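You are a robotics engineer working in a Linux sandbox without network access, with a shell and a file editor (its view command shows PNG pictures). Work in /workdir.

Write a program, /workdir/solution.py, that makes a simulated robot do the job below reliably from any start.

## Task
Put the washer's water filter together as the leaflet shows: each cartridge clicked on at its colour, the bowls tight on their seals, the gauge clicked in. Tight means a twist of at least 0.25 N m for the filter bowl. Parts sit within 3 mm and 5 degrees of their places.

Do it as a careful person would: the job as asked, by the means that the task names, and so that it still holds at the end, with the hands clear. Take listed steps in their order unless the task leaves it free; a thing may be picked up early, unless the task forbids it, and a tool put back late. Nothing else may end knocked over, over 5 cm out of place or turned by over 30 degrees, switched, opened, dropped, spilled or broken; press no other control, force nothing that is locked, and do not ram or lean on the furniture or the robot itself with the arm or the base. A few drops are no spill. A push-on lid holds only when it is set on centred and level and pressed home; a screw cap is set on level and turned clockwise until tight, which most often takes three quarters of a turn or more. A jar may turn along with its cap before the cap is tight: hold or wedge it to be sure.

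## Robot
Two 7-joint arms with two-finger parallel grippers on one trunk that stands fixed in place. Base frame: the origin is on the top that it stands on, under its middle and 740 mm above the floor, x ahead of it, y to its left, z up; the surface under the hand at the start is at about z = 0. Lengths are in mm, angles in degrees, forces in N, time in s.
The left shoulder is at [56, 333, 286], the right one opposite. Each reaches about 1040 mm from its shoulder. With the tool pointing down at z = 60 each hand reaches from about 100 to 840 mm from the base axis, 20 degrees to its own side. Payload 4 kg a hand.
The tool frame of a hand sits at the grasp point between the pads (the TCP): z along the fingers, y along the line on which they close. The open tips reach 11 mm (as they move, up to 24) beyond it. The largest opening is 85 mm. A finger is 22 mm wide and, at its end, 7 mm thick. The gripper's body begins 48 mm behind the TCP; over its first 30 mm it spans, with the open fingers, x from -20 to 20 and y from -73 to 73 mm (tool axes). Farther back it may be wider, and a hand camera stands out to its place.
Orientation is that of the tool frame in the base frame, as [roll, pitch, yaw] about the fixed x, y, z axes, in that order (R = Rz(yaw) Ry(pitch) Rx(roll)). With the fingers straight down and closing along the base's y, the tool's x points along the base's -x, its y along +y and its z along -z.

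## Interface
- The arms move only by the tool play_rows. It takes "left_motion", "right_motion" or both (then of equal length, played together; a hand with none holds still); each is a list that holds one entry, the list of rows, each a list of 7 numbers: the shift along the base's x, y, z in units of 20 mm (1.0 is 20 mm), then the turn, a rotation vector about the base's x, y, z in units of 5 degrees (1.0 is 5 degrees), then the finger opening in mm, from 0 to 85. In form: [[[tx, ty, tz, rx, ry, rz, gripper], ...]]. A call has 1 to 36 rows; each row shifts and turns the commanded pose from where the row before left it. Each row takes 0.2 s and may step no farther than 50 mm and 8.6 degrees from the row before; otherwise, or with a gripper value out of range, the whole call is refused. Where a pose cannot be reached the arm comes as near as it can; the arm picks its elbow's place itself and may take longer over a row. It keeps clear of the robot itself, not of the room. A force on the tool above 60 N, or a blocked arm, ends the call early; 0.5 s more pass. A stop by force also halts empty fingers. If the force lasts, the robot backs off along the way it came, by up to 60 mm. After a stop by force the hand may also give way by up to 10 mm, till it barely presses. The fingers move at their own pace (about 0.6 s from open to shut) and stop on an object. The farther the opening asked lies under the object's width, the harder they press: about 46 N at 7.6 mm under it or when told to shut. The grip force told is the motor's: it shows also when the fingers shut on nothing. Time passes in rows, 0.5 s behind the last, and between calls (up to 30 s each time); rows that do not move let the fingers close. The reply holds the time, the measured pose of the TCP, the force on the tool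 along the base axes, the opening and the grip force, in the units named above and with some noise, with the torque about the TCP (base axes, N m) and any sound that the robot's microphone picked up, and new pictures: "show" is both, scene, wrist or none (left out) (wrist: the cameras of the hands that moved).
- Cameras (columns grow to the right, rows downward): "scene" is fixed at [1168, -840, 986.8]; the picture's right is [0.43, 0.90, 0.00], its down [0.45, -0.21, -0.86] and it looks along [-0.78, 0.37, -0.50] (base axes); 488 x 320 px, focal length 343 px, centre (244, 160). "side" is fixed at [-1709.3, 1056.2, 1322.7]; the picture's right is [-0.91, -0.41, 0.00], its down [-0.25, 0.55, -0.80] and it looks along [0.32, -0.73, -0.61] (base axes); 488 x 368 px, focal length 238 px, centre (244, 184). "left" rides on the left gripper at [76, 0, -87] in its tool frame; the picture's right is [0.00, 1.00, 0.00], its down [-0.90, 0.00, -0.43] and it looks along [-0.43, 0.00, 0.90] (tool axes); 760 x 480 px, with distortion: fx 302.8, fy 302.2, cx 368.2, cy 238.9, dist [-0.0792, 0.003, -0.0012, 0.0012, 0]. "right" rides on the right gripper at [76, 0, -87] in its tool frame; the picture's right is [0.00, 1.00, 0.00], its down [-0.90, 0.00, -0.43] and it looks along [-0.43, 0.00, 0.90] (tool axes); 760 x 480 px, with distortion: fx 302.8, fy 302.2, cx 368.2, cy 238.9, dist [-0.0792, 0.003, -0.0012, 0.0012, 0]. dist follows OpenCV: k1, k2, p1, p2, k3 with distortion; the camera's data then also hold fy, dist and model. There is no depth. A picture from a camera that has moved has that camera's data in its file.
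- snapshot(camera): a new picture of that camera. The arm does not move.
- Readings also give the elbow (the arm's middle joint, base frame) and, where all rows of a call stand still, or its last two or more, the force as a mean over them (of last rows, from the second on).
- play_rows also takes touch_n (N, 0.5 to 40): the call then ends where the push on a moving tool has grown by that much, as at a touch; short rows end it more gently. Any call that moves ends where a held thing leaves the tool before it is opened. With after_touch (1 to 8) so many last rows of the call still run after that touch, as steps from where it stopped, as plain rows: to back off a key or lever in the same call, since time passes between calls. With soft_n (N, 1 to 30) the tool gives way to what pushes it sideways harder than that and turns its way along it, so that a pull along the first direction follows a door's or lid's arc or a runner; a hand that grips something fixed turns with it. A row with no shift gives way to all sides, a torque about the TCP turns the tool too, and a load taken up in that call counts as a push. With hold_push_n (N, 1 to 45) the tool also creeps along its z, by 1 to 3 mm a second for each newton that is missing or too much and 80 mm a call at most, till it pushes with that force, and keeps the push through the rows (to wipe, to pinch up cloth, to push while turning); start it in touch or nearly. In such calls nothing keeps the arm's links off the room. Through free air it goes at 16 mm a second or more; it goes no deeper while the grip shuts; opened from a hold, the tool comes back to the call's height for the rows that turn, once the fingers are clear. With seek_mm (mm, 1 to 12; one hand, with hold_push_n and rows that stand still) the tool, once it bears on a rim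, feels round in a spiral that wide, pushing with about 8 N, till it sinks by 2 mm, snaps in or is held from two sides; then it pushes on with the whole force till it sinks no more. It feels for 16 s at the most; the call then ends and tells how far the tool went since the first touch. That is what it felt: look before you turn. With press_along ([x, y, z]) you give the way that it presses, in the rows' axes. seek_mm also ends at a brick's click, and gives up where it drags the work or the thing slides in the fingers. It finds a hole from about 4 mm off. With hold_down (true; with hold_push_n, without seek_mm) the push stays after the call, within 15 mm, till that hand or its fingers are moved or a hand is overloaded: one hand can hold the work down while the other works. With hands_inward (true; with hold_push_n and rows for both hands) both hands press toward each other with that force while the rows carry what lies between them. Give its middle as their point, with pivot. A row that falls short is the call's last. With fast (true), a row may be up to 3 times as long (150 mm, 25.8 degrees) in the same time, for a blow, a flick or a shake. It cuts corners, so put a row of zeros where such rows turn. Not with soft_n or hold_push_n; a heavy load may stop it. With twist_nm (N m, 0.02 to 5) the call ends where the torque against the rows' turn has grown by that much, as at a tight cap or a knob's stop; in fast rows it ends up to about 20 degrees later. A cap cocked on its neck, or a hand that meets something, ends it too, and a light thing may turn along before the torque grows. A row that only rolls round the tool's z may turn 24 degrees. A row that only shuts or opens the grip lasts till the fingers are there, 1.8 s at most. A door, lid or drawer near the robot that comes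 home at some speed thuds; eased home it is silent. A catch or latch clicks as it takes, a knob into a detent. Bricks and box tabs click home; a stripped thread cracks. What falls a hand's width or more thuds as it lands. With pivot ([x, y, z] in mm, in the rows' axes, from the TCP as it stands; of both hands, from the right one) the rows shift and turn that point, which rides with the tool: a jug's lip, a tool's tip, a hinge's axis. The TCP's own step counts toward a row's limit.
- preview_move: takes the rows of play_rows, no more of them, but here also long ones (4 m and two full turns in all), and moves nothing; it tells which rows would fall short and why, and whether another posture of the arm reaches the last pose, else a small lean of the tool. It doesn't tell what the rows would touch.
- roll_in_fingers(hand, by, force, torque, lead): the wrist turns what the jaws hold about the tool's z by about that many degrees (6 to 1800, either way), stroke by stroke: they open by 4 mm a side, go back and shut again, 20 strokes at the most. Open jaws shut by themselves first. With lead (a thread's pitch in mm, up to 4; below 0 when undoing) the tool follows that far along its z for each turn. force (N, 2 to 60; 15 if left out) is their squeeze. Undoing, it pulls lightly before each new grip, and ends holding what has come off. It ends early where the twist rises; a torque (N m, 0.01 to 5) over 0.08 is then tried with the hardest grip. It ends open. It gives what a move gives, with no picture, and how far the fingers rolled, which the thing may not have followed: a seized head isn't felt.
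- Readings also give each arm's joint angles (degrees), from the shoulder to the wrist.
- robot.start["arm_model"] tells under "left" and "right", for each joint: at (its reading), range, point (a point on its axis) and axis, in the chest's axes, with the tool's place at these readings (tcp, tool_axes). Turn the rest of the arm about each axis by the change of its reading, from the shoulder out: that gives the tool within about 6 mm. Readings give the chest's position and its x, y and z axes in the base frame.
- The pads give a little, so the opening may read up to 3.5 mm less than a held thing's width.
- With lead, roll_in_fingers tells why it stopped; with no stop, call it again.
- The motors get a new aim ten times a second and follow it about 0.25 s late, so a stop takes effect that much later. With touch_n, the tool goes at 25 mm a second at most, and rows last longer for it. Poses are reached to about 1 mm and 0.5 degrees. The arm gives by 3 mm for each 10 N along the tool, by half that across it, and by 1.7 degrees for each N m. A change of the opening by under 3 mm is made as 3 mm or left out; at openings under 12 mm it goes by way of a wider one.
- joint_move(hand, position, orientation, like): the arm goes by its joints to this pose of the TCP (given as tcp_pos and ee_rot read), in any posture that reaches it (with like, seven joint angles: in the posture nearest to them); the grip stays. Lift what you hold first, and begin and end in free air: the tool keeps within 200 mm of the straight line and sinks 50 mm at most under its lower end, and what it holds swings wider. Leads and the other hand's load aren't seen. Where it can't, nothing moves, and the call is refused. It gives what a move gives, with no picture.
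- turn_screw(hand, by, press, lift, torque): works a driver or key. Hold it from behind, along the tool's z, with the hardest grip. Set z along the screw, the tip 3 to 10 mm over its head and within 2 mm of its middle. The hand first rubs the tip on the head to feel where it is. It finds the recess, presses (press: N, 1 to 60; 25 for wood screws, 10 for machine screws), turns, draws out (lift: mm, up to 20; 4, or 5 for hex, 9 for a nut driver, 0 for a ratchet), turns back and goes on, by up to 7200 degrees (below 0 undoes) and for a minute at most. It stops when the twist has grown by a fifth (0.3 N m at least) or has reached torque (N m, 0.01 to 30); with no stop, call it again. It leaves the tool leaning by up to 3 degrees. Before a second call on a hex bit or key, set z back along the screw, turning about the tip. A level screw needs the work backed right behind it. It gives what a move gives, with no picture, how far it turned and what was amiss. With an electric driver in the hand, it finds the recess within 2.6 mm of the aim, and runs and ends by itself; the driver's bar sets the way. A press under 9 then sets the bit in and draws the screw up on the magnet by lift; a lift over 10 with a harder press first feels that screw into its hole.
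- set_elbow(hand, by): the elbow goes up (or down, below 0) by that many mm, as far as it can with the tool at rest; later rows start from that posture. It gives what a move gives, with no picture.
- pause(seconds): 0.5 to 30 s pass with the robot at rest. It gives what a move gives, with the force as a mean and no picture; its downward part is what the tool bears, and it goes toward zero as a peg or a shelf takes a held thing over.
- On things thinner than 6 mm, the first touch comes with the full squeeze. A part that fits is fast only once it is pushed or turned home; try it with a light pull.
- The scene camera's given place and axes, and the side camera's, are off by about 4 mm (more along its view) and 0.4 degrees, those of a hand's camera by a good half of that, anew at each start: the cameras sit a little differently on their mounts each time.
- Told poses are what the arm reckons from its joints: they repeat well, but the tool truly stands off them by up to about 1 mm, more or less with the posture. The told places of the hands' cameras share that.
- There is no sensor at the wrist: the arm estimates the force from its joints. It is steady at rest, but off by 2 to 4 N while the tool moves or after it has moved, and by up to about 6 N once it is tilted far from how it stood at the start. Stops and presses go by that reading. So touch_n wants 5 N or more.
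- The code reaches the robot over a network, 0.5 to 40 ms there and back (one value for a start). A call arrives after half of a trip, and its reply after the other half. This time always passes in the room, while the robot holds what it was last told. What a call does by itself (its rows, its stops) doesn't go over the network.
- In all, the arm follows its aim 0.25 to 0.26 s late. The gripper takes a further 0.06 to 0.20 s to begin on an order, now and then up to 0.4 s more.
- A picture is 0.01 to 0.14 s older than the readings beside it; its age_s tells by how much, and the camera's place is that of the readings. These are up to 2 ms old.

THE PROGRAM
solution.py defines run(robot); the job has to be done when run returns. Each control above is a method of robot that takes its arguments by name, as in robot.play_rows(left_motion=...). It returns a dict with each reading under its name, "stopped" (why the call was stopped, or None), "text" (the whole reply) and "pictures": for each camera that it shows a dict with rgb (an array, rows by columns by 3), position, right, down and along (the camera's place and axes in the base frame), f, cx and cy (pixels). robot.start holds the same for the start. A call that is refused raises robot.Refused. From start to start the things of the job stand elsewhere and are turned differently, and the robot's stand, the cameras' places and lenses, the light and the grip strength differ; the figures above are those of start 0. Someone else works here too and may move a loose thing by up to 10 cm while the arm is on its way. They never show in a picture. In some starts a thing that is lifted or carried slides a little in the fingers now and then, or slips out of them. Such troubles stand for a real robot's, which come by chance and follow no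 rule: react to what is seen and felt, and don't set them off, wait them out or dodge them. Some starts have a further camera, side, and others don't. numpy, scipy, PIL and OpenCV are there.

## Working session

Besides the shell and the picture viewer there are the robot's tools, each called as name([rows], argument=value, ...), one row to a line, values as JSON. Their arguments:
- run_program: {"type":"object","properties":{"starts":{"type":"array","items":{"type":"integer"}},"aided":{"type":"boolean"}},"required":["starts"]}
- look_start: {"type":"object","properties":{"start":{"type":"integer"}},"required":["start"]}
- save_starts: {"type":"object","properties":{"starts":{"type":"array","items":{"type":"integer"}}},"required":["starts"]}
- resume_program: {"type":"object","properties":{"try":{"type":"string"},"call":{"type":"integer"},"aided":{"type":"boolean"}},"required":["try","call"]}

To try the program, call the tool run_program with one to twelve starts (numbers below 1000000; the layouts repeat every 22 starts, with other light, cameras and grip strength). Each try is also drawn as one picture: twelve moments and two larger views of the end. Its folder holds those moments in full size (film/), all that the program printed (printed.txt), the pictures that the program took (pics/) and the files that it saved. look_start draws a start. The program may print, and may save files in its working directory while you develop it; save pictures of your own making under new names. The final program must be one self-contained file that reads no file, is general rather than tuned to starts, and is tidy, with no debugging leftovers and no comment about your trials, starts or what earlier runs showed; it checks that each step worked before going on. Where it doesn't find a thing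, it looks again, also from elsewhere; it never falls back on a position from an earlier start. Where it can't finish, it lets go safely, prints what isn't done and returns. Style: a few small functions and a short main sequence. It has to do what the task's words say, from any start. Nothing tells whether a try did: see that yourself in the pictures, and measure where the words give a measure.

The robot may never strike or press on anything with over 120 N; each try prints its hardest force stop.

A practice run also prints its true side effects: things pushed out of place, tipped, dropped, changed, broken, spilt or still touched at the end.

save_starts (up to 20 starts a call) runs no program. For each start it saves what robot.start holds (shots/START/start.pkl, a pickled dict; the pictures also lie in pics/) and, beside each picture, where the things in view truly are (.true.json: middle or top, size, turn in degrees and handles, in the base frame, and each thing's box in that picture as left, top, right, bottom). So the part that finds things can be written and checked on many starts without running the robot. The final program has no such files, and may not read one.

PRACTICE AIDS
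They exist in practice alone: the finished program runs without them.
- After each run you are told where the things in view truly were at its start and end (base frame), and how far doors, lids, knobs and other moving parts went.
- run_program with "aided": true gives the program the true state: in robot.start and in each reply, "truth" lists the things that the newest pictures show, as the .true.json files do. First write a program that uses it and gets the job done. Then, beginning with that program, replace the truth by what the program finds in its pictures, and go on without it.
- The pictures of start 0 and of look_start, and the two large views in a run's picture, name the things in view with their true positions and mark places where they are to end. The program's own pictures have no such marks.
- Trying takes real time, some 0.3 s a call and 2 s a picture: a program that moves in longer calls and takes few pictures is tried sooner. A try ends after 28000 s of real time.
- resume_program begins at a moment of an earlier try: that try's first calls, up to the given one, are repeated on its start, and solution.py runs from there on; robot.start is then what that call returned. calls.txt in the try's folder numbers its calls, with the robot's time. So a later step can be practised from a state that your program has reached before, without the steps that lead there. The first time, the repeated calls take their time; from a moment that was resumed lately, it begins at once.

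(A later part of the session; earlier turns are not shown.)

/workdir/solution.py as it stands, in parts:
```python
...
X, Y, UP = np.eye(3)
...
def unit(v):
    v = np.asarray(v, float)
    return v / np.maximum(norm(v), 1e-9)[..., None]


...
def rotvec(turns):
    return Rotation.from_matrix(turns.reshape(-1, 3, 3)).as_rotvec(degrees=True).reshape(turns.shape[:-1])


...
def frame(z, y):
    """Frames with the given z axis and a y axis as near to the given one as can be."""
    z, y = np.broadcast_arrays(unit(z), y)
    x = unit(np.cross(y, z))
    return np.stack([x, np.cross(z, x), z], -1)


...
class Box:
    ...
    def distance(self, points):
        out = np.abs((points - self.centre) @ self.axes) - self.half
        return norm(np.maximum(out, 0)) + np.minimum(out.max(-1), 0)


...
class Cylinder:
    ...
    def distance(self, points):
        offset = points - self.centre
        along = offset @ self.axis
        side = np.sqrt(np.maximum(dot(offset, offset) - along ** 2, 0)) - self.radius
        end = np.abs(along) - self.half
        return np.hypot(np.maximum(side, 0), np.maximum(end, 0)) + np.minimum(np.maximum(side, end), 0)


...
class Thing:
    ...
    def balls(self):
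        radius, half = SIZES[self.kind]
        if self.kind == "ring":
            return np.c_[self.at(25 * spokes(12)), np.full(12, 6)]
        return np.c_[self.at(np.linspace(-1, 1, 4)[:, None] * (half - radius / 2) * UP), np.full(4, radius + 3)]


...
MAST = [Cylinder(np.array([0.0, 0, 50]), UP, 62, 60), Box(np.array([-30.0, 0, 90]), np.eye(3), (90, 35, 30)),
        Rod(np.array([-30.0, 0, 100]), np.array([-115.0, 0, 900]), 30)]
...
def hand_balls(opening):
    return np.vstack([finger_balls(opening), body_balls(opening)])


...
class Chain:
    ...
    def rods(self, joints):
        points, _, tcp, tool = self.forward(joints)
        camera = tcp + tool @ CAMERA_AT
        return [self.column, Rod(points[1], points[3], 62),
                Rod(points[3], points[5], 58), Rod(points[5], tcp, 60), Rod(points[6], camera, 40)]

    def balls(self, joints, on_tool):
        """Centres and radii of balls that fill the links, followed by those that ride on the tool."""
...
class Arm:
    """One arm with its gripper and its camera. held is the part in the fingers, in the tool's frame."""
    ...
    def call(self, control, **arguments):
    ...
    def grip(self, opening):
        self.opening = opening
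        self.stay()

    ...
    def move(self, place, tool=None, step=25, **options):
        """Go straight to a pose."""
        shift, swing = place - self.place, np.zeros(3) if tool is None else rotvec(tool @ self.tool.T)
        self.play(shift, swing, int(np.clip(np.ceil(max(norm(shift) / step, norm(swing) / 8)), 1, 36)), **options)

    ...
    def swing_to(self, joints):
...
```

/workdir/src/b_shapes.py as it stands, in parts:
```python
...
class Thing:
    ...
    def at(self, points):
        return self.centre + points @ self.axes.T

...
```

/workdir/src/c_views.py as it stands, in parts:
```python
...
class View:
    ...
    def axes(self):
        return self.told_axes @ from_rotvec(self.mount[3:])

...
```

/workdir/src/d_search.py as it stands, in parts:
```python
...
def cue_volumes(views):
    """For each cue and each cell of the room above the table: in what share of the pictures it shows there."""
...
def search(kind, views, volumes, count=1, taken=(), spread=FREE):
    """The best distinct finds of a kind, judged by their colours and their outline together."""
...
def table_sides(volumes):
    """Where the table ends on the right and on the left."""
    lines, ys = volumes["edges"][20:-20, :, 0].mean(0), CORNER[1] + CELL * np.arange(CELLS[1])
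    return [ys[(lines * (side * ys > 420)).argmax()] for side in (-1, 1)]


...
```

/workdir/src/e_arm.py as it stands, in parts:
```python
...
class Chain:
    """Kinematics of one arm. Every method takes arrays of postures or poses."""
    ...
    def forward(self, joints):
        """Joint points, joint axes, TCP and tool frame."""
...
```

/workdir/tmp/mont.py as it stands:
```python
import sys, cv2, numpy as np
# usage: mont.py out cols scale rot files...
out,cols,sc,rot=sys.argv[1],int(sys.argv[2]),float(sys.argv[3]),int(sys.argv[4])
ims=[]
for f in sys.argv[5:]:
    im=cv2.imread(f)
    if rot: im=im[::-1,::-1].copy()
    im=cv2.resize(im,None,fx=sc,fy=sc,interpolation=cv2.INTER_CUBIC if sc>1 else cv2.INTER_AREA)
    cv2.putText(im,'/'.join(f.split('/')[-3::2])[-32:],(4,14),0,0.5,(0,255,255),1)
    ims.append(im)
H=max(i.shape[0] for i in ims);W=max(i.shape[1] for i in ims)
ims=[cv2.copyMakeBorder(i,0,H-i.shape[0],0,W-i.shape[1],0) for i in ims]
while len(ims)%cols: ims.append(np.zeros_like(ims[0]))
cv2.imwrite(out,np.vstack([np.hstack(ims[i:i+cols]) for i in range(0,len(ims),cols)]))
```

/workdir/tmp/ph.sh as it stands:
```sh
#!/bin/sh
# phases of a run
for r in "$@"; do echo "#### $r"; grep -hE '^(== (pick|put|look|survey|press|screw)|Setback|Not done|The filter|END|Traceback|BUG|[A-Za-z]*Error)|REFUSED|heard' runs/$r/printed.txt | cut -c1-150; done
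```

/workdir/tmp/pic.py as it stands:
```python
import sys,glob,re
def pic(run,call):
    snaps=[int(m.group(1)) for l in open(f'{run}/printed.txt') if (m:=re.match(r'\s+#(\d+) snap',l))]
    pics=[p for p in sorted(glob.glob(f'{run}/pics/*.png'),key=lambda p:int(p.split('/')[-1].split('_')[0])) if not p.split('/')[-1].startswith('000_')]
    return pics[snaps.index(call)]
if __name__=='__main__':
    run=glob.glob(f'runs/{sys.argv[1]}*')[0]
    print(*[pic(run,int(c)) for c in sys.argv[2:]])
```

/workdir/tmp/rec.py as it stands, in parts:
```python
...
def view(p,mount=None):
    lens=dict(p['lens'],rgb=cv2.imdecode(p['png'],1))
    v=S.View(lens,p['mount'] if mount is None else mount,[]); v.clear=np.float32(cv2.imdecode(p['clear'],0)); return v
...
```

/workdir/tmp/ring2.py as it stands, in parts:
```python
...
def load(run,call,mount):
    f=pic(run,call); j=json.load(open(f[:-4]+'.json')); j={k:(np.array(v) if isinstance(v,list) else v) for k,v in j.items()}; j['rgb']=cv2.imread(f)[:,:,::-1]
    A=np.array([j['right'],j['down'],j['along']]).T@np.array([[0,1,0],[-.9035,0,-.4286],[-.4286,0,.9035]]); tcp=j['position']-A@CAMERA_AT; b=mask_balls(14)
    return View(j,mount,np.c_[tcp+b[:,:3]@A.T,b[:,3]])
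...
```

```bash
cd /workdir && tmp/ph.sh 021_start30 | head -24; grep -n "== pick_up" runs/021_start30/printed.txt | sed -n 3p; awk '/== pick_up/{k++} k==3{print; n++} n>24{exit}' runs/021_start30/printed.txt | cut -c1-170
```

```text
#### 021_start30
== survey 58s [np.float64(-580.0), np.float64(612.0)] 
== pick_up t102 ring right cost5 open16 tilt0 place[247.9 226.7  40.6]
== pick_up t180 ring right cost3 open16 tilt0 place[242.3 291.9  40.6]
== pick_up t209 ring right cost4 open16 tilt8 place[241.6 359.7  40.3]
Setback: the fingers missed the ring
== survey 40s [np.float64(-580.0), np.float64(612.0)] 
== pick_up t339 ring right cost8 open16 tilt8 place[243.4 365.   40.1]
Setback: the ring slipped out of the fingers
== survey 43s [np.float64(-584.0), np.float64(612.0)] 
== pick_up t536 ring left cost10 open16 tilt14 place[272.8 424.7  30.8]
Setback: something is in the way to the ring
== survey 41s [np.float64(-580.0), np.float64(612.0)] 
== pick_up t711 ring left cost10 open16 tilt14 place[272.8 424.6  31.2]
Setback: something is in the way to the ring
== survey 41s [np.float64(-584.0), np.float64(612.0)] 
== pick_up t864 ring left cost10 open16 tilt14 place[272.7 424.7  30.6]
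Setback: something is in the way to the ring
== survey 43s [np.float64(-584.0), np.float64(612.0)] 
== pick_up t1038 ring left cost12 open16 tilt14 place[272.9 424.7  31. ]
Setback: something is in the way to the ring
== survey 37s [np.float64(-580.0), np.float64(612.0)] 
== pick_up t1219 ring left cost7 open16 tilt22 place[274.8 427.   30. ]
Setback: something is in the way to the ring
123:== pick_up t209 ring right cost4 open16 tilt8 place[241.6 359.7  40.3]
== pick_up t209 ring right cost4 open16 tilt8 place[241.6 359.7  40.3]
  #88 jm l t210 p[386.9, 552.5, 229.2] F[-1.4, 1.0, -1.2] Tz-0.04 w85.0/0.0 q[-83, 45, -86, 100, 45, 80, -102] dq4 
  #89 rows[0.0, 0.0, 0.0]r0o16 r t211 p[273.0, 114.4, 200.3] F[0.5, -0.4, 0.1] Tz0.02 w16.8/0.0  
  #90 jm r t213 p[272.7, 248.9, 183.6] F[-0.3, 0.6, -0.6] Tz0.08 w16.8/0.1 q[55, 48, -30, 62, 21, 71, 113] dq1 
  #91 jm r t214 p[241.8, 360.0, 149.6] F[-0.6, 0.2, 0.6] Tz0.08 w16.8/0.1 q[67, 61, -25, 38, 21, 76, 97] dq2 
  #92 snap right
   > pick_up ring m0.95 at[241.9 389.5  18.5] tilt0.0 err[-0.1  1.5 -0.5] truetilt0 moved [0.3 1.2 0. ]
  #93 rows[0.1, 0.9, -49.3]r0o16 touc12 r t217 p[241.3, 361.0, 100.8] F[0.3, 1.7, 0.5] Tz0.18 w16.8/0.0  
  #94 snap right
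   > pick_up ring m0.95 at[242.2 389.6  18.5] tilt0.0 err[ 0.2  1.6 -0.5] truetilt0 moved [0.3 0.1 0. ]
  #95 rows[0.9, 0.1, -10.5]r0o16 touc12 r t218 p[242.4, 360.8, 90.3] F[-0.7, 0.8, 1.7] Tz0.06 w16.8/0.0  
  #96 rows[-0.2, 0.3, -50.0]r0o16 touc5 r t220 p[242.1, 360.6, 43.0] F[-0.7, -0.2, 4.7] Tz0.25 w17.1/0.4  
  #97 rows[0.0, 0.0, 0.0]r0o0 r t222 p[242.5, 361.4, 44.4] F[-1.1, 1.4, 1.6] Tz0.01 w0.0/32.6   the held thing left the tool; the commanded pose is now the
Setback: the fingers missed the ring
== clear_hands t222
  #98 rows[0.0, 0.0, 105.2]r0o0 r t224 p[242.6, 361.3, 148.6] F[-0.2, 1.0, -0.3] Tz0.09 w0.0/32.9  
  #99 jm r t226 p[464.1, 142.7, 273.6] F[-0.2, 0.0, -0.3] Tz0.03 w0.0/32.5 q[41, 42, -19, 53, 12, 80, 98] dq0 
  #100 jm r t229 p[517.7, -129.0, 366.2] F[0.1, 1.9, 0.5] Tz0.01 w0.0/32.4 q[14, 24, -15, 66, 5, 87, 97] dq1 
  #101 jm r t230 p[479.7, -398.1, 379.8] F[-0.5, 1.5, 0.4] Tz-0.07 w0.0/33.0 q[-12, 16, -3, 75, 1, 90, 99] dq3 
  #102 jm l t233 p[182.3, 475.9, 191.4] F[-1.3, -0.6, 0.1] Tz-0.03 w85.0/0.2 q[-82, 4, -52, 131, 17, 59, -130] dq3 
  #103 jm l t235 p[230.5, 422.1, 197.3] F[-0.9, 0.9, -0.6] Tz-0.06 w85.0/0.0 q[-66, -1, -46, 131, 8, 56, -134] dq13 
  #104 jm l t238 p[270.9, 354.2, 212.9] F[0.6, -0.6, -0.7] Tz0.03 w85.0/0.0 q[-24, -7, -15, 132, -2, 53, -138] dq1 
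  #105 jm l t239 p[274.2, 408.9, 250.3] F[0.8, -1.0, -0.9] Tz-0.02 w85.0/0.0 q[-20, -7, 0, 124, 0, 63, -138] dq0 
  #106 snap left
  #107 jm l t245 p[239.8, 313.9, 194.6] F[-0.8, 0.7, -0.3] Tz0.02 w85.0/0.1 q[-7, -2, 0, 133, -8, 58, -35] dq0 
```

```bash
cd /workdir && f=runs/021_start26/printed.txt; for pat in "== pick_up t265" "== pick_up t1062" "== pick_up t1169"; do awk -v p="$pat" 'index($0,p){f=1} f{print; n++} f&&/^Setback/{exit}' $f | cut -c1-165 | sed 's/head pan.*//' ; done; grep -A12 "== survey" $f | grep -E "survey|resin|bowl" | cut -c1-120 | head -30; grep -B2 -A3 "REFUSED" $f | cut -c1-150| sed 's/head pan.*//' | head -24
```

```text
== pick_up t265 resin right cost6 open46 tilt25 place[341.1 179.6  36.6]
  #121 rows[0.0, 0.0, 0.0]r0o46 r t274 p[357.0, 150.0, 131.1] F[-0.4, -0.1, -2.1] Tz-0.05 w46.0/0.1   
  #122 jm r t281 p[299.6, 188.5, 180.0] F[-0.8, 0.0, -1.0] Tz0.1 w46.0/0.0 q[44, 54, -22, 54, -9, 86, 72] dq1  
  #123 jm r t285 p[340.6, 179.5, 146.5] F[-1.3, -0.7, 0.0] Tz0.06 w46.0/0.0 q[44, 61, -24, 44, 1, 92, 126] dq1  
  #124 snap right
   > pick_up resin m0.31 at[315.9 179.2  23.9] tilt90.0 err[-2.1 20.2 -0.1] truetilt91 moved [ 2.5  2.3 -0. ]
Setback: the resin is not where it was
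== pick_up t1062 bowl left cost16 open68 tilt35 place[ 358.2 -250.7   34.7]
  #484 jm r t1067 p[409.2, -168.5, 260.6] F[-0.3, 0.4, -2.2] Tz0.13 w0.0/29.3 q[-27, 41, -89, 99, 41, 82, 135] dq0  
  #485 jm r t1069 p[409.6, -387.2, 252.8] F[-0.9, -0.1, -1.1] Tz0.18 w0.0/29.4 q[-66, 37, -90, 105, 38, 77, 133] dq0  
  #486 jm r t1071 p[294.1, -552.1, 241.5] F[-0.6, -0.2, -1.6] Tz0.03 w0.0/30.2 q[-106, 35, -92, 112, 36, 73, 129] dq1  
  #487 jm r t1074 p[121.3, -613.1, 226.0] F[0.5, -0.1, -1.5] Tz-0.12 w0.0/30.1 q[-144, 32, -94, 118, 34, 69, 126] dq1  
  #488 rows[0.0, 0.0, 0.0]r0o68 l t1075 p[467.9, 555.7, 229.4] F[-0.2, 0.1, 0.5] Tz-0.11 w68.0/0.1   
  #489 jm l t1078 p[549.7, 260.5, 256.5] F[-1.0, 0.0, 0.1] Tz-0.08 w67.6/0.1 q[-28, 47, -74, 78, 45, 87, -36] dq4  
  #490 jm l t1080 p[424.0, -36.6, 282.8] F[0.4, 0.7, -0.5] Tz-0.21 w67.6/0.1 q[13, 48, -75, 70, 46, 93, -63] dq4  
  #491 jm l t1082 p[426.5, -141.6, 180.5] F[1.5, 0.5, -0.9] Tz0.05 w67.6/0.1 q[43, 60, -48, 46, 49, 98, -90] dq0  
  #492 jm l t1085 p[357.9, -250.8, 144.2] F[0.9, 0.6, -0.9] Tz-0.09 w67.6/0.1 q[73, 72, -22, 23, 51, 104, -118] dq1  
  #493 snap left
   > pick_up bowl m0.63 at[ 387.5 -239.8   34.7] tilt90.0 err[-0.5  0.2  1.7] truetilt82 moved [12.2 -2.9 -0. ]
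Setback: the bowl is not where it was
== pick_up t1169 bowl right cost13 open68 tilt38 place[ 380.3 -249.9   39.2]
  #531 rows[0.0, 0.0, 0.0]r0o68 r t1192 p[372.0, -490.5, 279.7] F[0.5, 0.1, -0.6] Tz-0.04 w68.4/0.0   
  #532 jm r t1194 p[393.3, -357.4, 197.6] F[0.3, 0.2, -1.7] Tz-0.07 w68.4/0.1 q[-74, 36, -74, 114, 15, 54, 18] dq1  
  #533 jm r t1196 p[380.0, -250.0, 148.9] F[1.5, 1.8, -2.8] Tz0.16 w68.4/0.2 q[-66, 44, -67, 127, 4, 31, 32] dq0  
  #534 snap right
   > pick_up bowl m0.87 at[ 386.6 -240.5   32.5] tilt81.5 err[-1.4 -0.5 -0.5] truetilt82 moved [-0.3  0.  -0. ]
  #535 rows[-0.0, 0.1, -49.7]r0o68 touc12 r t1198 p[379.9, -249.3, 99.2] F[2.2, 1.2, -1.6] Tz0.28 w68.4/0.0   
  #536 snap right
   > pick_up bowl m0.82 at[ 386.5 -240.2   32.5] tilt81.5 err[-1.5 -0.2 -0.5] truetilt82 moved [-0.1  0.2  0. ]
  #537 rows[0.0, -0.4, -10.0]r0o68 touc12 r t1199 p[381.0, -250.3, 89.2] F[2.0, 0.8, -2.5] Tz0.16 w68.4/0.1   
  #538 rows[-1.1, 0.6, 0.0]r0o68 r t1200 p[379.2, -249.6, 89.6] F[2.1, 1.0, -2.0] Tz0.25 w68.4/0.1   
  #539 rows[0.7, -0.1, -50.4]r0o68 touc7 r t1201 p[379.8, -250.4, 76.0] F[1.8, 0.1, -2.6] Tz0.07 w68.4/0.1   the force on the tool changed by as much as was asked; t
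  #540 rows[0.1, 0.7, -36.8]r0o68 touc7 r t1202 p[382.3, -251.7, 71.6] F[1.7, 0.8, -2.4] Tz0.22 w68.4/0.1   the force on the tool changed by as much as was asked; th
Setback: something is in the way to the bowl
== survey 66s [np.float64(-632.0), np.float64(564.0)] 
   > resin m0.93 at[313.3 176.9  23.9] tilt90.0 err[ 0.3  0.9 -0.1] truetilt90 
   > bowl m0.85 at[ 375.6 -236.9   34.8] tilt90.0 err[-0.4 -0.9 -0.2] truetilt90 
   > bowl m0.88 at[ 204.  -359.2   34.9] tilt90.0 err[ 1.  -0.2 -0.1] truetilt90 
   > bowl m0.59 at[ 416.4 -343.    26.1] tilt90.0 err[ 0.4 -1.  -0.9] truetilt90 
== survey 38s [np.float64(-632.0), np.float64(564.0)] 
   > resin m0.93 at[318.4 159.3  23.3] tilt90.0 err[ 0.4  0.3 -0.7] truetilt91 
   > bowl m0.87 at[ 203.9 -359.4   35.1] tilt90.0 err[ 0.9 -0.4  0.1] truetilt90 
   > bowl m0.84 at[ 375.3 -236.9   34.7] tilt90.0 err[-0.7 -0.9 -0.3] truetilt90 
   > bowl m0.59 at[ 416.2 -343.    26. ] tilt90.0 err[ 0.2 -1.  -1. ] truetilt90 
   > vote resin 0.00
== look_at_ends t402 resin
== survey 20s [np.float64(-632.0), np.float64(564.0)] 
   > bowl m0.83 at[ 386.9 -240.5   32.5] tilt81.5 err[-1.1 -0.5 -0.5] truetilt82 
== pick_up t1169 bowl right cost13 open68 tilt38 place[ 380.3 -249.9   39.2]
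   > pick_up bowl m0.87 at[ 386.6 -240.5   32.5] tilt81.5 err[-1.4 -0.5 -0.5] truetilt82 moved [-0.3  0.  -0. ]
   > pick_up bowl m0.82 at[ 386.5 -240.2   32.5] tilt81.5 err[-1.5 -0.2 -0.5] truetilt82 moved [-0.1  0.2  0. ]
== survey 24s [np.float64(-632.0), np.float64(564.0)] 
   > bowl m0.75 at[ 421.2 -299.    25.8] tilt90.0 err[-0.8 -1.  -1.2] truetilt90 
== pick_up t1325 bowl right cost22 open68 tilt38 place[ 401.6 -316.1   31.3]
   > pick_up bowl m0.80 at[ 421.  -298.5   25.8] tilt90.0 err[-1.  -0.5 -1.2] truetilt90 moved [-0.2  0.6 -0. ]
   > pick_up bowl m0.75 at[ 421.1 -298.9   25.8] tilt90.0 err[-0.9 -0.9 -1.2] truetilt90 moved [ 0.1 -0.5  0. ]
   > held resin m1.00 at[316.7 159.6 134.6] tilt89.9 err[-1.3  0.6 -0.4] truetilt90 in tool [15.5  0.  29. ] [-0.71, 0.0, -0.7]
== set_on t476 resin
  #189 jm right REFUSED it found no way there; nothing moved
  #190 jm r t481 p[329.7, 71.4, 182.4] F[-0.9, -0.8, -1.0] Tz0.16 w32.0/37.0 q[58, 41, -39, 103, 71, 81, -50] dq1  
  #191 jm r t486 p[340.9, -8.3, 220.2] F[-2.5, -0.7, -0.9] Tz0.25 w32.0/37.0 q[57, 34, -32, 102, 56, 84, 37] dq0  
  #192 snap right
--
   > held sediment m0.95 at[468.1 192.7 125.7] tilt90.2 err[-0.9  0.7  0.7] truetilt90 in tool [0.2 0.  3.1] [0.0, -1.0, -0.0]
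== put_down t598
  #254 jm right REFUSED it found no way there; nothing moved
  #255 jm r t605 p[419.1, 301.3, 155.4] F[0.1, 0.5, -1.8] Tz-0.15 w77.6/37.0 q[61, 54, 2, 50, -1, 61, -17] dq1  
  #256 jm right REFUSED it found no way there; nothing moved
  #257 jm r t608 p[399.5, 347.0, 159.0] F[0.2, -0.5, -2.6] Tz0.2 w77.6/36.9 q[61, 56, 2, 48, -11, 57, -62] dq0  
  #258 jm r t611 p[383.0, 391.7, 169.0] F[1.4, 1.2, -2.9] Tz0.22 w77.6/37.5 q[62, 57, 4, 47, -22, 53, -107] dq1  
  #259 jm r t614 p[372.3, 422.6, 128.6] F[0.6, 0.7, -2.4] Tz0.13 w77.6/36.3 q[64, 62, 4, 44, -22, 49, -141] dq1  
```

```bash
cd /workdir && python3 tmp/mont.py tmp/o.png 2 1 1 $(python3 tmp/pic.py 021_start26 536 124 493 534) && python3 - <<'EOF'
import sys; sys.path.insert(0,'tmp')
from rec import *
from S import *
st=pickle.load(open('shots/4/start.pkl','rb')); ch=Chain(st,'right')
_,_,p,T=ch.forward(np.array([-66,44,-67,127,4,31,32.])); print(p); print(np.round(T,2).tolist())
EOF
```

```text
[ 384.7 -255.1  147.7]
[[0.86, 0.5, 0.09], [0.35, -0.71, 0.61], [0.37, -0.49, -0.79]]
```

View /workdir/tmp/o.png

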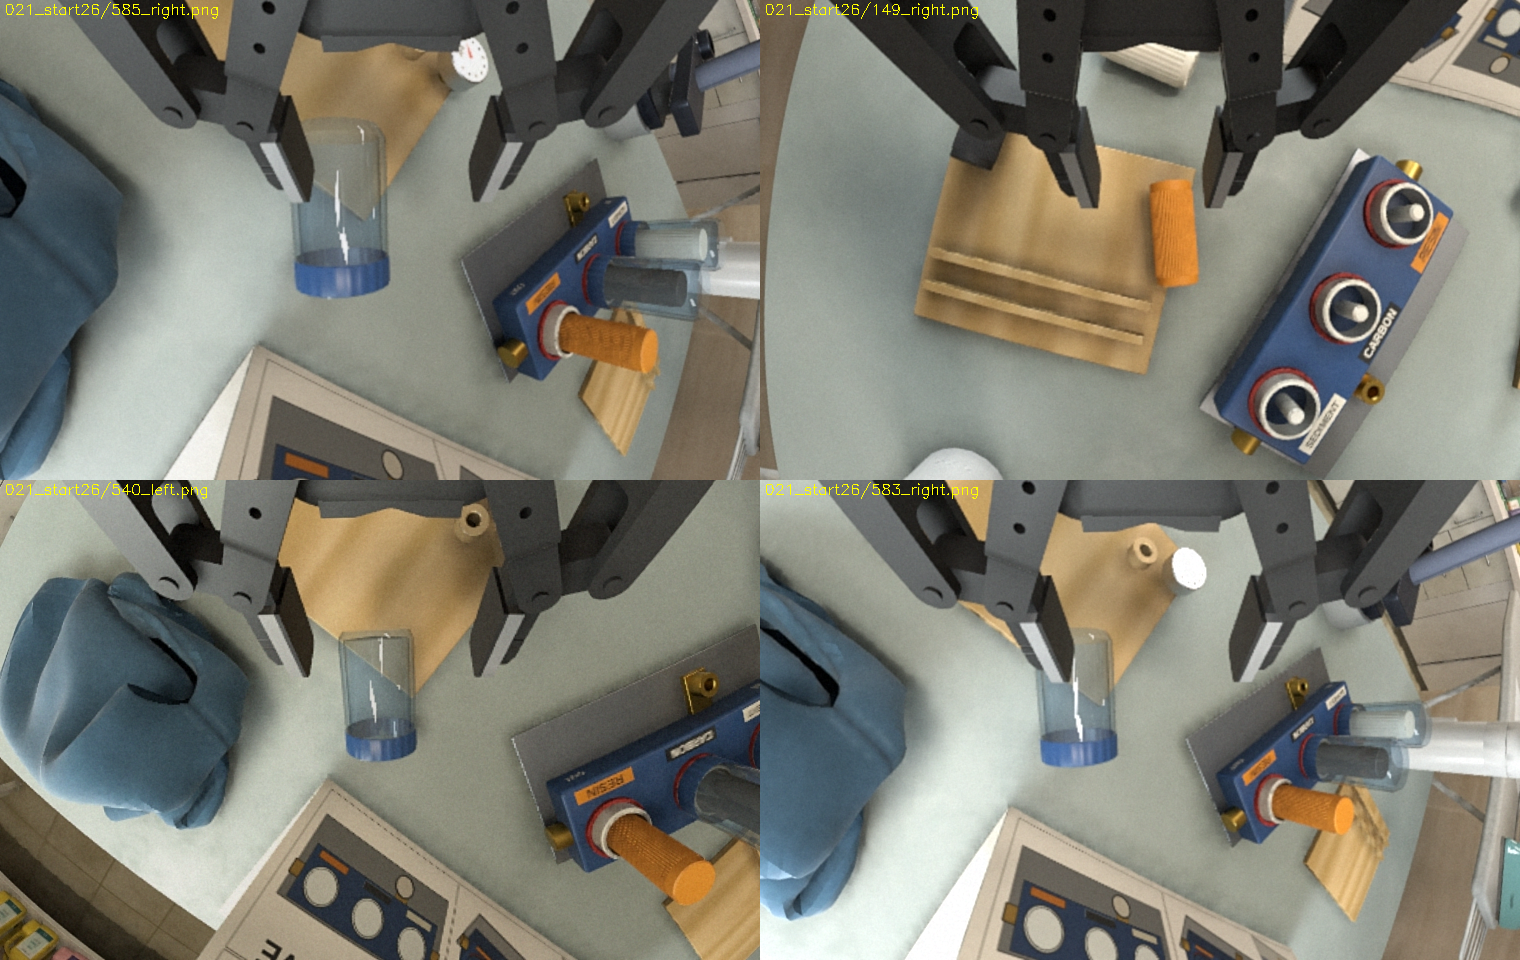

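```bash
cd /workdir && python3 - <<'EOF'
import pickle,glob,numpy as np
for run,names in (('021_start26',[('resin',(313,176)),('bowl',(376,-236))]),('021_start30',[('sediment',(327,279)),('ring',(242,388))])):
  for nm,p in names:
    out=[]
    for f in sorted(glob.glob(f'runs/{run}/rec_*.pkl')):
        r=pickle.load(open(f,'rb'))
        for t in r['truth']:
            if nm in t['name'] and np.hypot(t['centre'][0]-p[0],t['centre'][1]-p[1])<45:
                s=(tuple(int(c) for c in t['centre']),t['tilt'])
                if not out or out[-1][1]!=s: out.append([r['n'],s,r['n']])
                else: out[-1][2]=r['n']
    print(run,nm,out[:12])
EOF
cat > tmp/leaf.py <<'EOF'
import sys; sys.path.insert(0,'tmp')
from rec import *
from S import *
for f in sys.argv[1:]:
    r=pickle.load(open(f,'rb')); M={}
    V=[view(p,M.setdefault(p['side'],p['mount'])) for p in r['views']]
    vol=cue_volumes(V); sp=(8, 40, 1e-3, 1e-3, 1e-3, 3)
    L=search('leaflet',V,vol,3,spread=sp)
    print(f[5:],[(t.at(np.array([99.5,0,0])).round().tolist()[:2],round(float(np.degrees(np.arctan2(t.axes[1,0],t.axes[0,0])))),round(t.match,2)) for t in L],table_sides(vol))
EOF
timeout 500 python3 tmp/leaf.py runs/021_start5/rec_0446_survey.pkl runs/021_start5/rec_0496_survey.pkl runs/021_start26/rec_*_survey.pkl $(ls runs/021_start30/rec_*_survey.pkl | head -5)
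```

```text
021_start26 resin [[51, ((318, 159, 24), 91), 166], [188, ((318, 159, 135), 90), 188]]
021_start26 bowl [[51, ((376, -236, 35), 90), 285], [317, ((386, -241, 33), 82), 324], [408, ((388, -240, 33), 82), 530]]
021_start30 sediment [[52, ((323, 279, 24), 90), 664]]
021_start30 ring [[52, ((242, 388, 19), 0), 81], [136, ((244, 394, 19), 1), 136], [210, ((252, 403, 16), 14), 541], [581, ((252, 404, 16), 14), 617], [664, ((241, 401, 15), 14), 664]]Traceback (most recent call last):
  File "/workdir/tmp/leaf.py", line 8, in <module>
    L=search('leaflet',V,vol,3,spread=sp)
  File "S", line 541, in search
  File "S", line 541, in <genexpr>
  File "S", line 157, in foot
KeyError: 'leaflet'
```

```bash
cd /workdir && sed -i "s/L=search('leaflet',V,vol,3,spread=sp)/L=sorted([refine(fit(g,V,sp),V,sp,5) for g in candidates('leaflet',vol,())],key=lambda t:-t.match)[:4]; L=search('leaflet',V,vol,spread=sp)+L/" tmp/leaf.py && timeout 550 python3 tmp/leaf.py runs/021_start5/rec_0446_survey.pkl runs/021_start5/rec_0496_survey.pkl runs/021_start26/rec_*_survey.pkl $(ls runs/021_start30/rec_*_survey.pkl | head -5) | sed 's/np.float64//g'
```

```text
021_start5/rec_0446_survey.pkl [([570.0, -49.0], 5, (0.91)), ([570.0, -49.0], 5, (0.91)), ([787.0, 342.0], 0, (0.81)), ([567.0, -21.0], 5, (0.8)), ([565.0, 3.0], 5, (0.77))] [(-632.0), (564.0)]
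021_start5/rec_0496_survey.pkl [([788.0, 400.0], 0, (0.96)), ([788.0, 400.0], 0, (0.96)), ([569.0, -49.0], 5, (0.92)), ([568.0, -34.0], 5, (0.84)), ([565.0, 3.0], 5, (0.71))] [(-632.0), (564.0)]
021_start26/rec_0166_survey.pkl [([577.0, -17.0], -1, (0.86)), ([577.0, -17.0], -1, (0.86)), ([577.0, 9.0], -1, (0.78)), ([788.0, 274.0], 1, (0.76)), ([327.0, 194.0], -8, (0.47))] [(-632.0), (564.0)]
021_start26/rec_0530_survey.pkl [([577.0, -4.0], -1, (0.85)), ([577.0, -4.0], -1, (0.85)), ([577.0, 9.0], -1, (0.8)), ([360.0, 191.0], -4, (0.44)), ([634.0, 3.0], 2, (0.43))] [(-632.0), (564.0)]
021_start26/rec_0592_survey.pkl [([577.0, -3.0], -1, (0.81)), ([577.0, -3.0], -1, (0.81)), ([576.0, -67.0], -1, (0.78)), ([577.0, 10.0], -1, (0.76)), ([578.0, 76.0], -1, (0.64))] [(-632.0), (564.0)]
021_start30/rec_0136_survey.pkl [([545.0, 15.0], 6, (0.94)), ([545.0, 15.0], 6, (0.94)), ([543.0, 43.0], 6, (0.74)), ([337.0, 216.0], -4, (0.42)), ([315.0, 243.0], 0, (0.37))] [(-580.0), (612.0)]
021_start30/rec_0210_survey.pkl [([546.0, 15.0], 6, (0.96)), ([546.0, 15.0], 6, (0.96)), ([543.0, 43.0], 6, (0.77)), ([307.0, 261.0], -9, (0.4)), ([343.0, 221.0], -2, (0.37))] [(-584.0), (612.0)]
021_start30/rec_0269_survey.pkl [([545.0, 15.0], 6, (0.95)), ([545.0, 15.0], 6, (0.95)), ([786.0, 491.0], 0, (0.75)), ([543.0, 38.0], 6, (0.74)), ([311.0, 276.0], -5, (0.44))] [(-580.0), (612.0)]
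021_start30/rec_0323_survey.pkl [([545.0, 15.0], 6, (0.93)), ([545.0, 15.0], 6, (0.93)), ([543.0, 42.0], 6, (0.76)), ([341.0, 267.0], -4, (0.43)), ([342.0, 204.0], -2, (0.39))] [(-584.0), (612.0)]
021_start30/rec_0380_survey.pkl [([545.0, 15.0], 6, (0.95)), ([545.0, 15.0], 6, (0.95)), ([543.0, 43.0], 6, (0.77)), ([336.0, 218.0], -5, (0.44)), ([306.0, 210.0], -5, (0.44))] [(-584.0), (612.0)]
```

```bash
cd /workdir
cat > exp/probe.py <<'EOF'
def run(robot):
    np.set_printoptions(precision=1, suppress=True, linewidth=200)
    L, R = Arm(robot, 'left'), Arm(robot, 'right')
    for q in ([-30, 25, -66, 105, 24, 72, 60], [-68, 34, -77, 106, 33, 75, -18], [-108, 45, -93, 107, 45, 80, 4]): R.swing_to(np.array(q, float))
    L.grip(61)
    for q in ([-49, 43, -92, 114, 46, 74, 20], [-49, 43, -92, 114, 46, 74, -91], [-8, 46, -80, 116, 64, 44, -91], [7, 60, -78, 104, 78, 55, -74], [18, 64, -78, 106, 92, 46, -71], [24, 67, -79, 107, 100, 42, -71]): L.swing_to(np.array(q, float))
    def gaps():
        c, r = L.chain.balls(L.joints, hand_balls(61))
        return [(round(float((s.distance(c) - r).min())), int((s.distance(c) - r).argmin())) for s in R.chain.rods(R.joints)[:3] + MAST]
    print('at', L.place, np.round(L.tool, 2).tolist(), gaps())
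    goal = np.array([145.8, -290.8, 146])
    d = unit(goal - L.place)
    for k in range(12):
        p = L.place + 8 * d
        try:
            L.call(robot.joint_move, hand='left', position=p.tolist(), like=L.joints.tolist(), orientation=Rotation.from_matrix(L.tool).as_euler('xyz', degrees=True).tolist())
            print('jm ok', L.place, L.joints, gaps())
        except Setback as e:
            print(e); break
    tool = frame(np.array([0, -0.73, -0.68]), X * np.sign(L.tool[0, 1]))
    sh, sw = goal - L.place, rotvec(tool @ L.tool.T)
    rows = [[*(sh / 20 / 10), *(sw / 5 / 10), 61]] * 10 + [[0, 0, -1, 0, 0, 0, 61]] * 5 + [[-0.5, 0, 0, 0, 0, 0, 61]] * 6
    print(robot.preview_move(left_motion=[np.array(rows).tolist()])['text'][:700])
    L.move(goal, tool, step=10); print(L.place, L.joints, L.stopped, gaps())
    L.move(goal - 60 * UP, tool, step=10, touch_n=7); print(L.place, L.joints, L.stopped, gaps())
    L.move(goal, tool, step=10); print(L.place, L.joints, L.stopped, gaps())
    try: L.swing_to(np.array([18, 64, -78, 106, 92, 46, -71.])); print('back ok')
    except Setback as e: print('back', e)
EOF
cat src/*.py exp/probe.py > solution.py
```

```text
(no output)
```

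run_program(starts=[5], aided=true)

```text
start 5: the program ran to its end; ended at 54 s after 25 calls; force stops 0; side effects: none; picture: runs/022_start5/film.png
truly, at the start (base frame, mm): filter head middle [272.0, -81.0, 30.0], turned -11.0 degrees; seal ring middle [238.0, 311.0, 19.0], turned -87.0 degrees; seal ring middle [242.0, 239.0, 19.0], turned -87.0 degrees; seal ring middle [247.0, 167.0, 19.0], turned -87.0 degrees; sediment cartridge middle [332.0, 244.0, 47.0], turned -87.0 degrees; filter bowl middle [365.0, -276.0, 35.0], turned -98.0 degrees; carbon cartridge middle [349.0, 332.0, 24.0], turned 157.0 degrees; filter bowl middle [341.0, -377.0, 35.0], turned 16.0 degrees; resin cartridge middle [367.0, 172.0, 24.0], turned 108.0 degrees; filter bowl middle [144.0, -324.0, 27.0], turned -179.0 degrees; pressure gauge middle [261.0, -257.0, 25.0], turned -176.0 degrees; blue shorts middle [539.0, -399.0, 33.0], its own corners (two of the hem, then the upper outer ends) [[493.0, -389.0, 1.0], [502.0, -519.0, 1.0], [607.0, -517.0, 6.0], [632.0, -369.0, 2.0]], the middle of its top edge [559.0, -475.0, 1.0], 18% lying open; filter leaflet middle [570.0, -50.0, 133.0], turned -85.0 degrees; bowl board middle [276.0, -295.0, 11.0], turned -89.0 degrees; seal board middle [287.0, 242.0, 9.0], turned -87.0 degrees
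truly, at the end (base frame, mm): filter head middle [272.0, -81.0, 30.0], turned -11.0 degrees; seal ring middle [238.0, 311.0, 19.0], turned -87.0 degrees; seal ring middle [242.0, 239.0, 19.0], turned -87.0 degrees; seal ring middle [247.0, 167.0, 19.0], turned -87.0 degrees; sediment cartridge middle [332.0, 244.0, 47.0], turned -87.0 degrees; filter bowl middle [365.0, -276.0, 35.0], turned -98.0 degrees; carbon cartridge middle [349.0, 332.0, 24.0], turned 157.0 degrees; filter bowl middle [341.0, -377.0, 35.0], turned 16.0 degrees; resin cartridge middle [367.0, 172.0, 24.0], turned 108.0 degrees; filter bowl middle [144.0, -324.0, 27.0], turned -179.0 degrees; pressure gauge middle [261.0, -257.0, 25.0], turned -176.0 degrees; bowl board middle [276.0, -295.0, 11.0], turned -89.0 degrees; filter leaflet middle [570.0, -50.0, 133.0], turned -85.0 degrees; blue shorts middle [539.0, -399.0, 33.0], its own corners (two of the hem, then the upper outer ends) [[493.0, -389.0, 1.0], [502.0, -519.0, 1.0], [607.0, -517.0, 6.0], [632.0, -369.0, 2.0]], the middle of its top edge [559.0, -475.0, 1.0], 18% lying open; folded red shorts middle [168.0, -58.0, -166.0], turned -89.0 degrees; folded green shorts middle [157.0, -63.0, -182.0], turned -91.0 degrees
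at [ 219.  -258.7  135. ] [[0.33, -0.94, -0.05], [-0.74, -0.23, -0.64], [0.59, 0.25, -0.77]] [(75, 43), (95, 50), (379, 63), (198, 60), (188, 60), (213, 9)]
jm ok [ 211.8 -261.6  135.8] [ 25.9  63.4 -74.9 106.9  98.7  38.  -73.1] [(68, 43), (88, 50), (377, 63), (195, 60), (185, 60), (207, 9)]
jm ok [ 204.3 -265.1  136.8] [ 27.4  61.8 -73.1 106.8  98.4  36.5 -74.6] [(60, 43), (81, 50), (374, 63), (192, 60), (182, 60), (201, 9)]
jm ok [ 197.5 -268.7  137.5] [ 28.9  60.3 -71.2 106.6  98.2  35.1 -76.2] [(53, 43), (75, 50), (371, 63), (190, 60), (180, 60), (195, 9)]
jm ok [ 190.5 -272.1  138.7] [ 30.4  58.9 -69.6 106.4  97.9  33.8 -77.5] [(45, 43), (67, 50), (367, 63), (188, 60), (179, 60), (190, 9)]
jm ok [ 183.3 -275.2  140. ] [ 31.9  57.6 -68.  106.3  97.6  32.6 -78.8] [(37, 43), (60, 50), (365, 63), (185, 60), (177, 60), (184, 9)]
jm ok [ 176.5 -278.3  141.2] [ 33.4  56.5 -66.6 106.1  97.4  31.7 -80.1] [(30, 43), (54, 50), (362, 63), (183, 60), (176, 60), (178, 9)]
jm ok [ 169.2 -281.8  142.3] [ 35.   55.4 -65.2 105.8  97.1  30.9 -81.3] [(22, 43), (47, 50), (359, 63), (182, 60), (175, 60), (173, 9)]
jm ok [ 162.6 -285.2  143.3] [ 36.5  54.4 -63.7 105.6  96.8  30.  -82.3] [(15, 43), (41, 50), (357, 63), (181, 60), (174, 60), (168, 9)]
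jm ok [ 155.6 -288.2  144.5] [ 38.1  53.5 -62.4 105.3  96.4  29.3 -83.3] [(7, 43), (35, 50), (354, 63), (179, 60), (174, 60), (162, 9)]
refused: it found no way there; nothing moved
left hand would fall short: row 16, 17, 18, 19, 20, 21 (row 16: the arm would meet the robot's body; short by 10.0 mm and 0.0 degrees; no clear posture reaches the last pose from here)
[ 153.1 -289.   144.6] [ 38.8  53.1 -61.7 106.6 101.9  29.3 -85.2] None [(5, 43), (33, 63), (354, 63), (177, 60), (172, 60), (154, 9)]
[ 153.1 -288.9  144.4] [ 38.7  53.1 -61.7 106.6 101.9  29.3 -85.2] None [(6, 43), (34, 63), (354, 63), (177, 60), (172, 60), (155, 9)]
[ 153.1 -289.   144.4] [ 38.7  53.1 -61.7 106.6 101.9  29.3 -85.2] None [(6, 43), (34, 63), (354, 63), (177, 60), (172, 60), (155, 9)]
back ok
```

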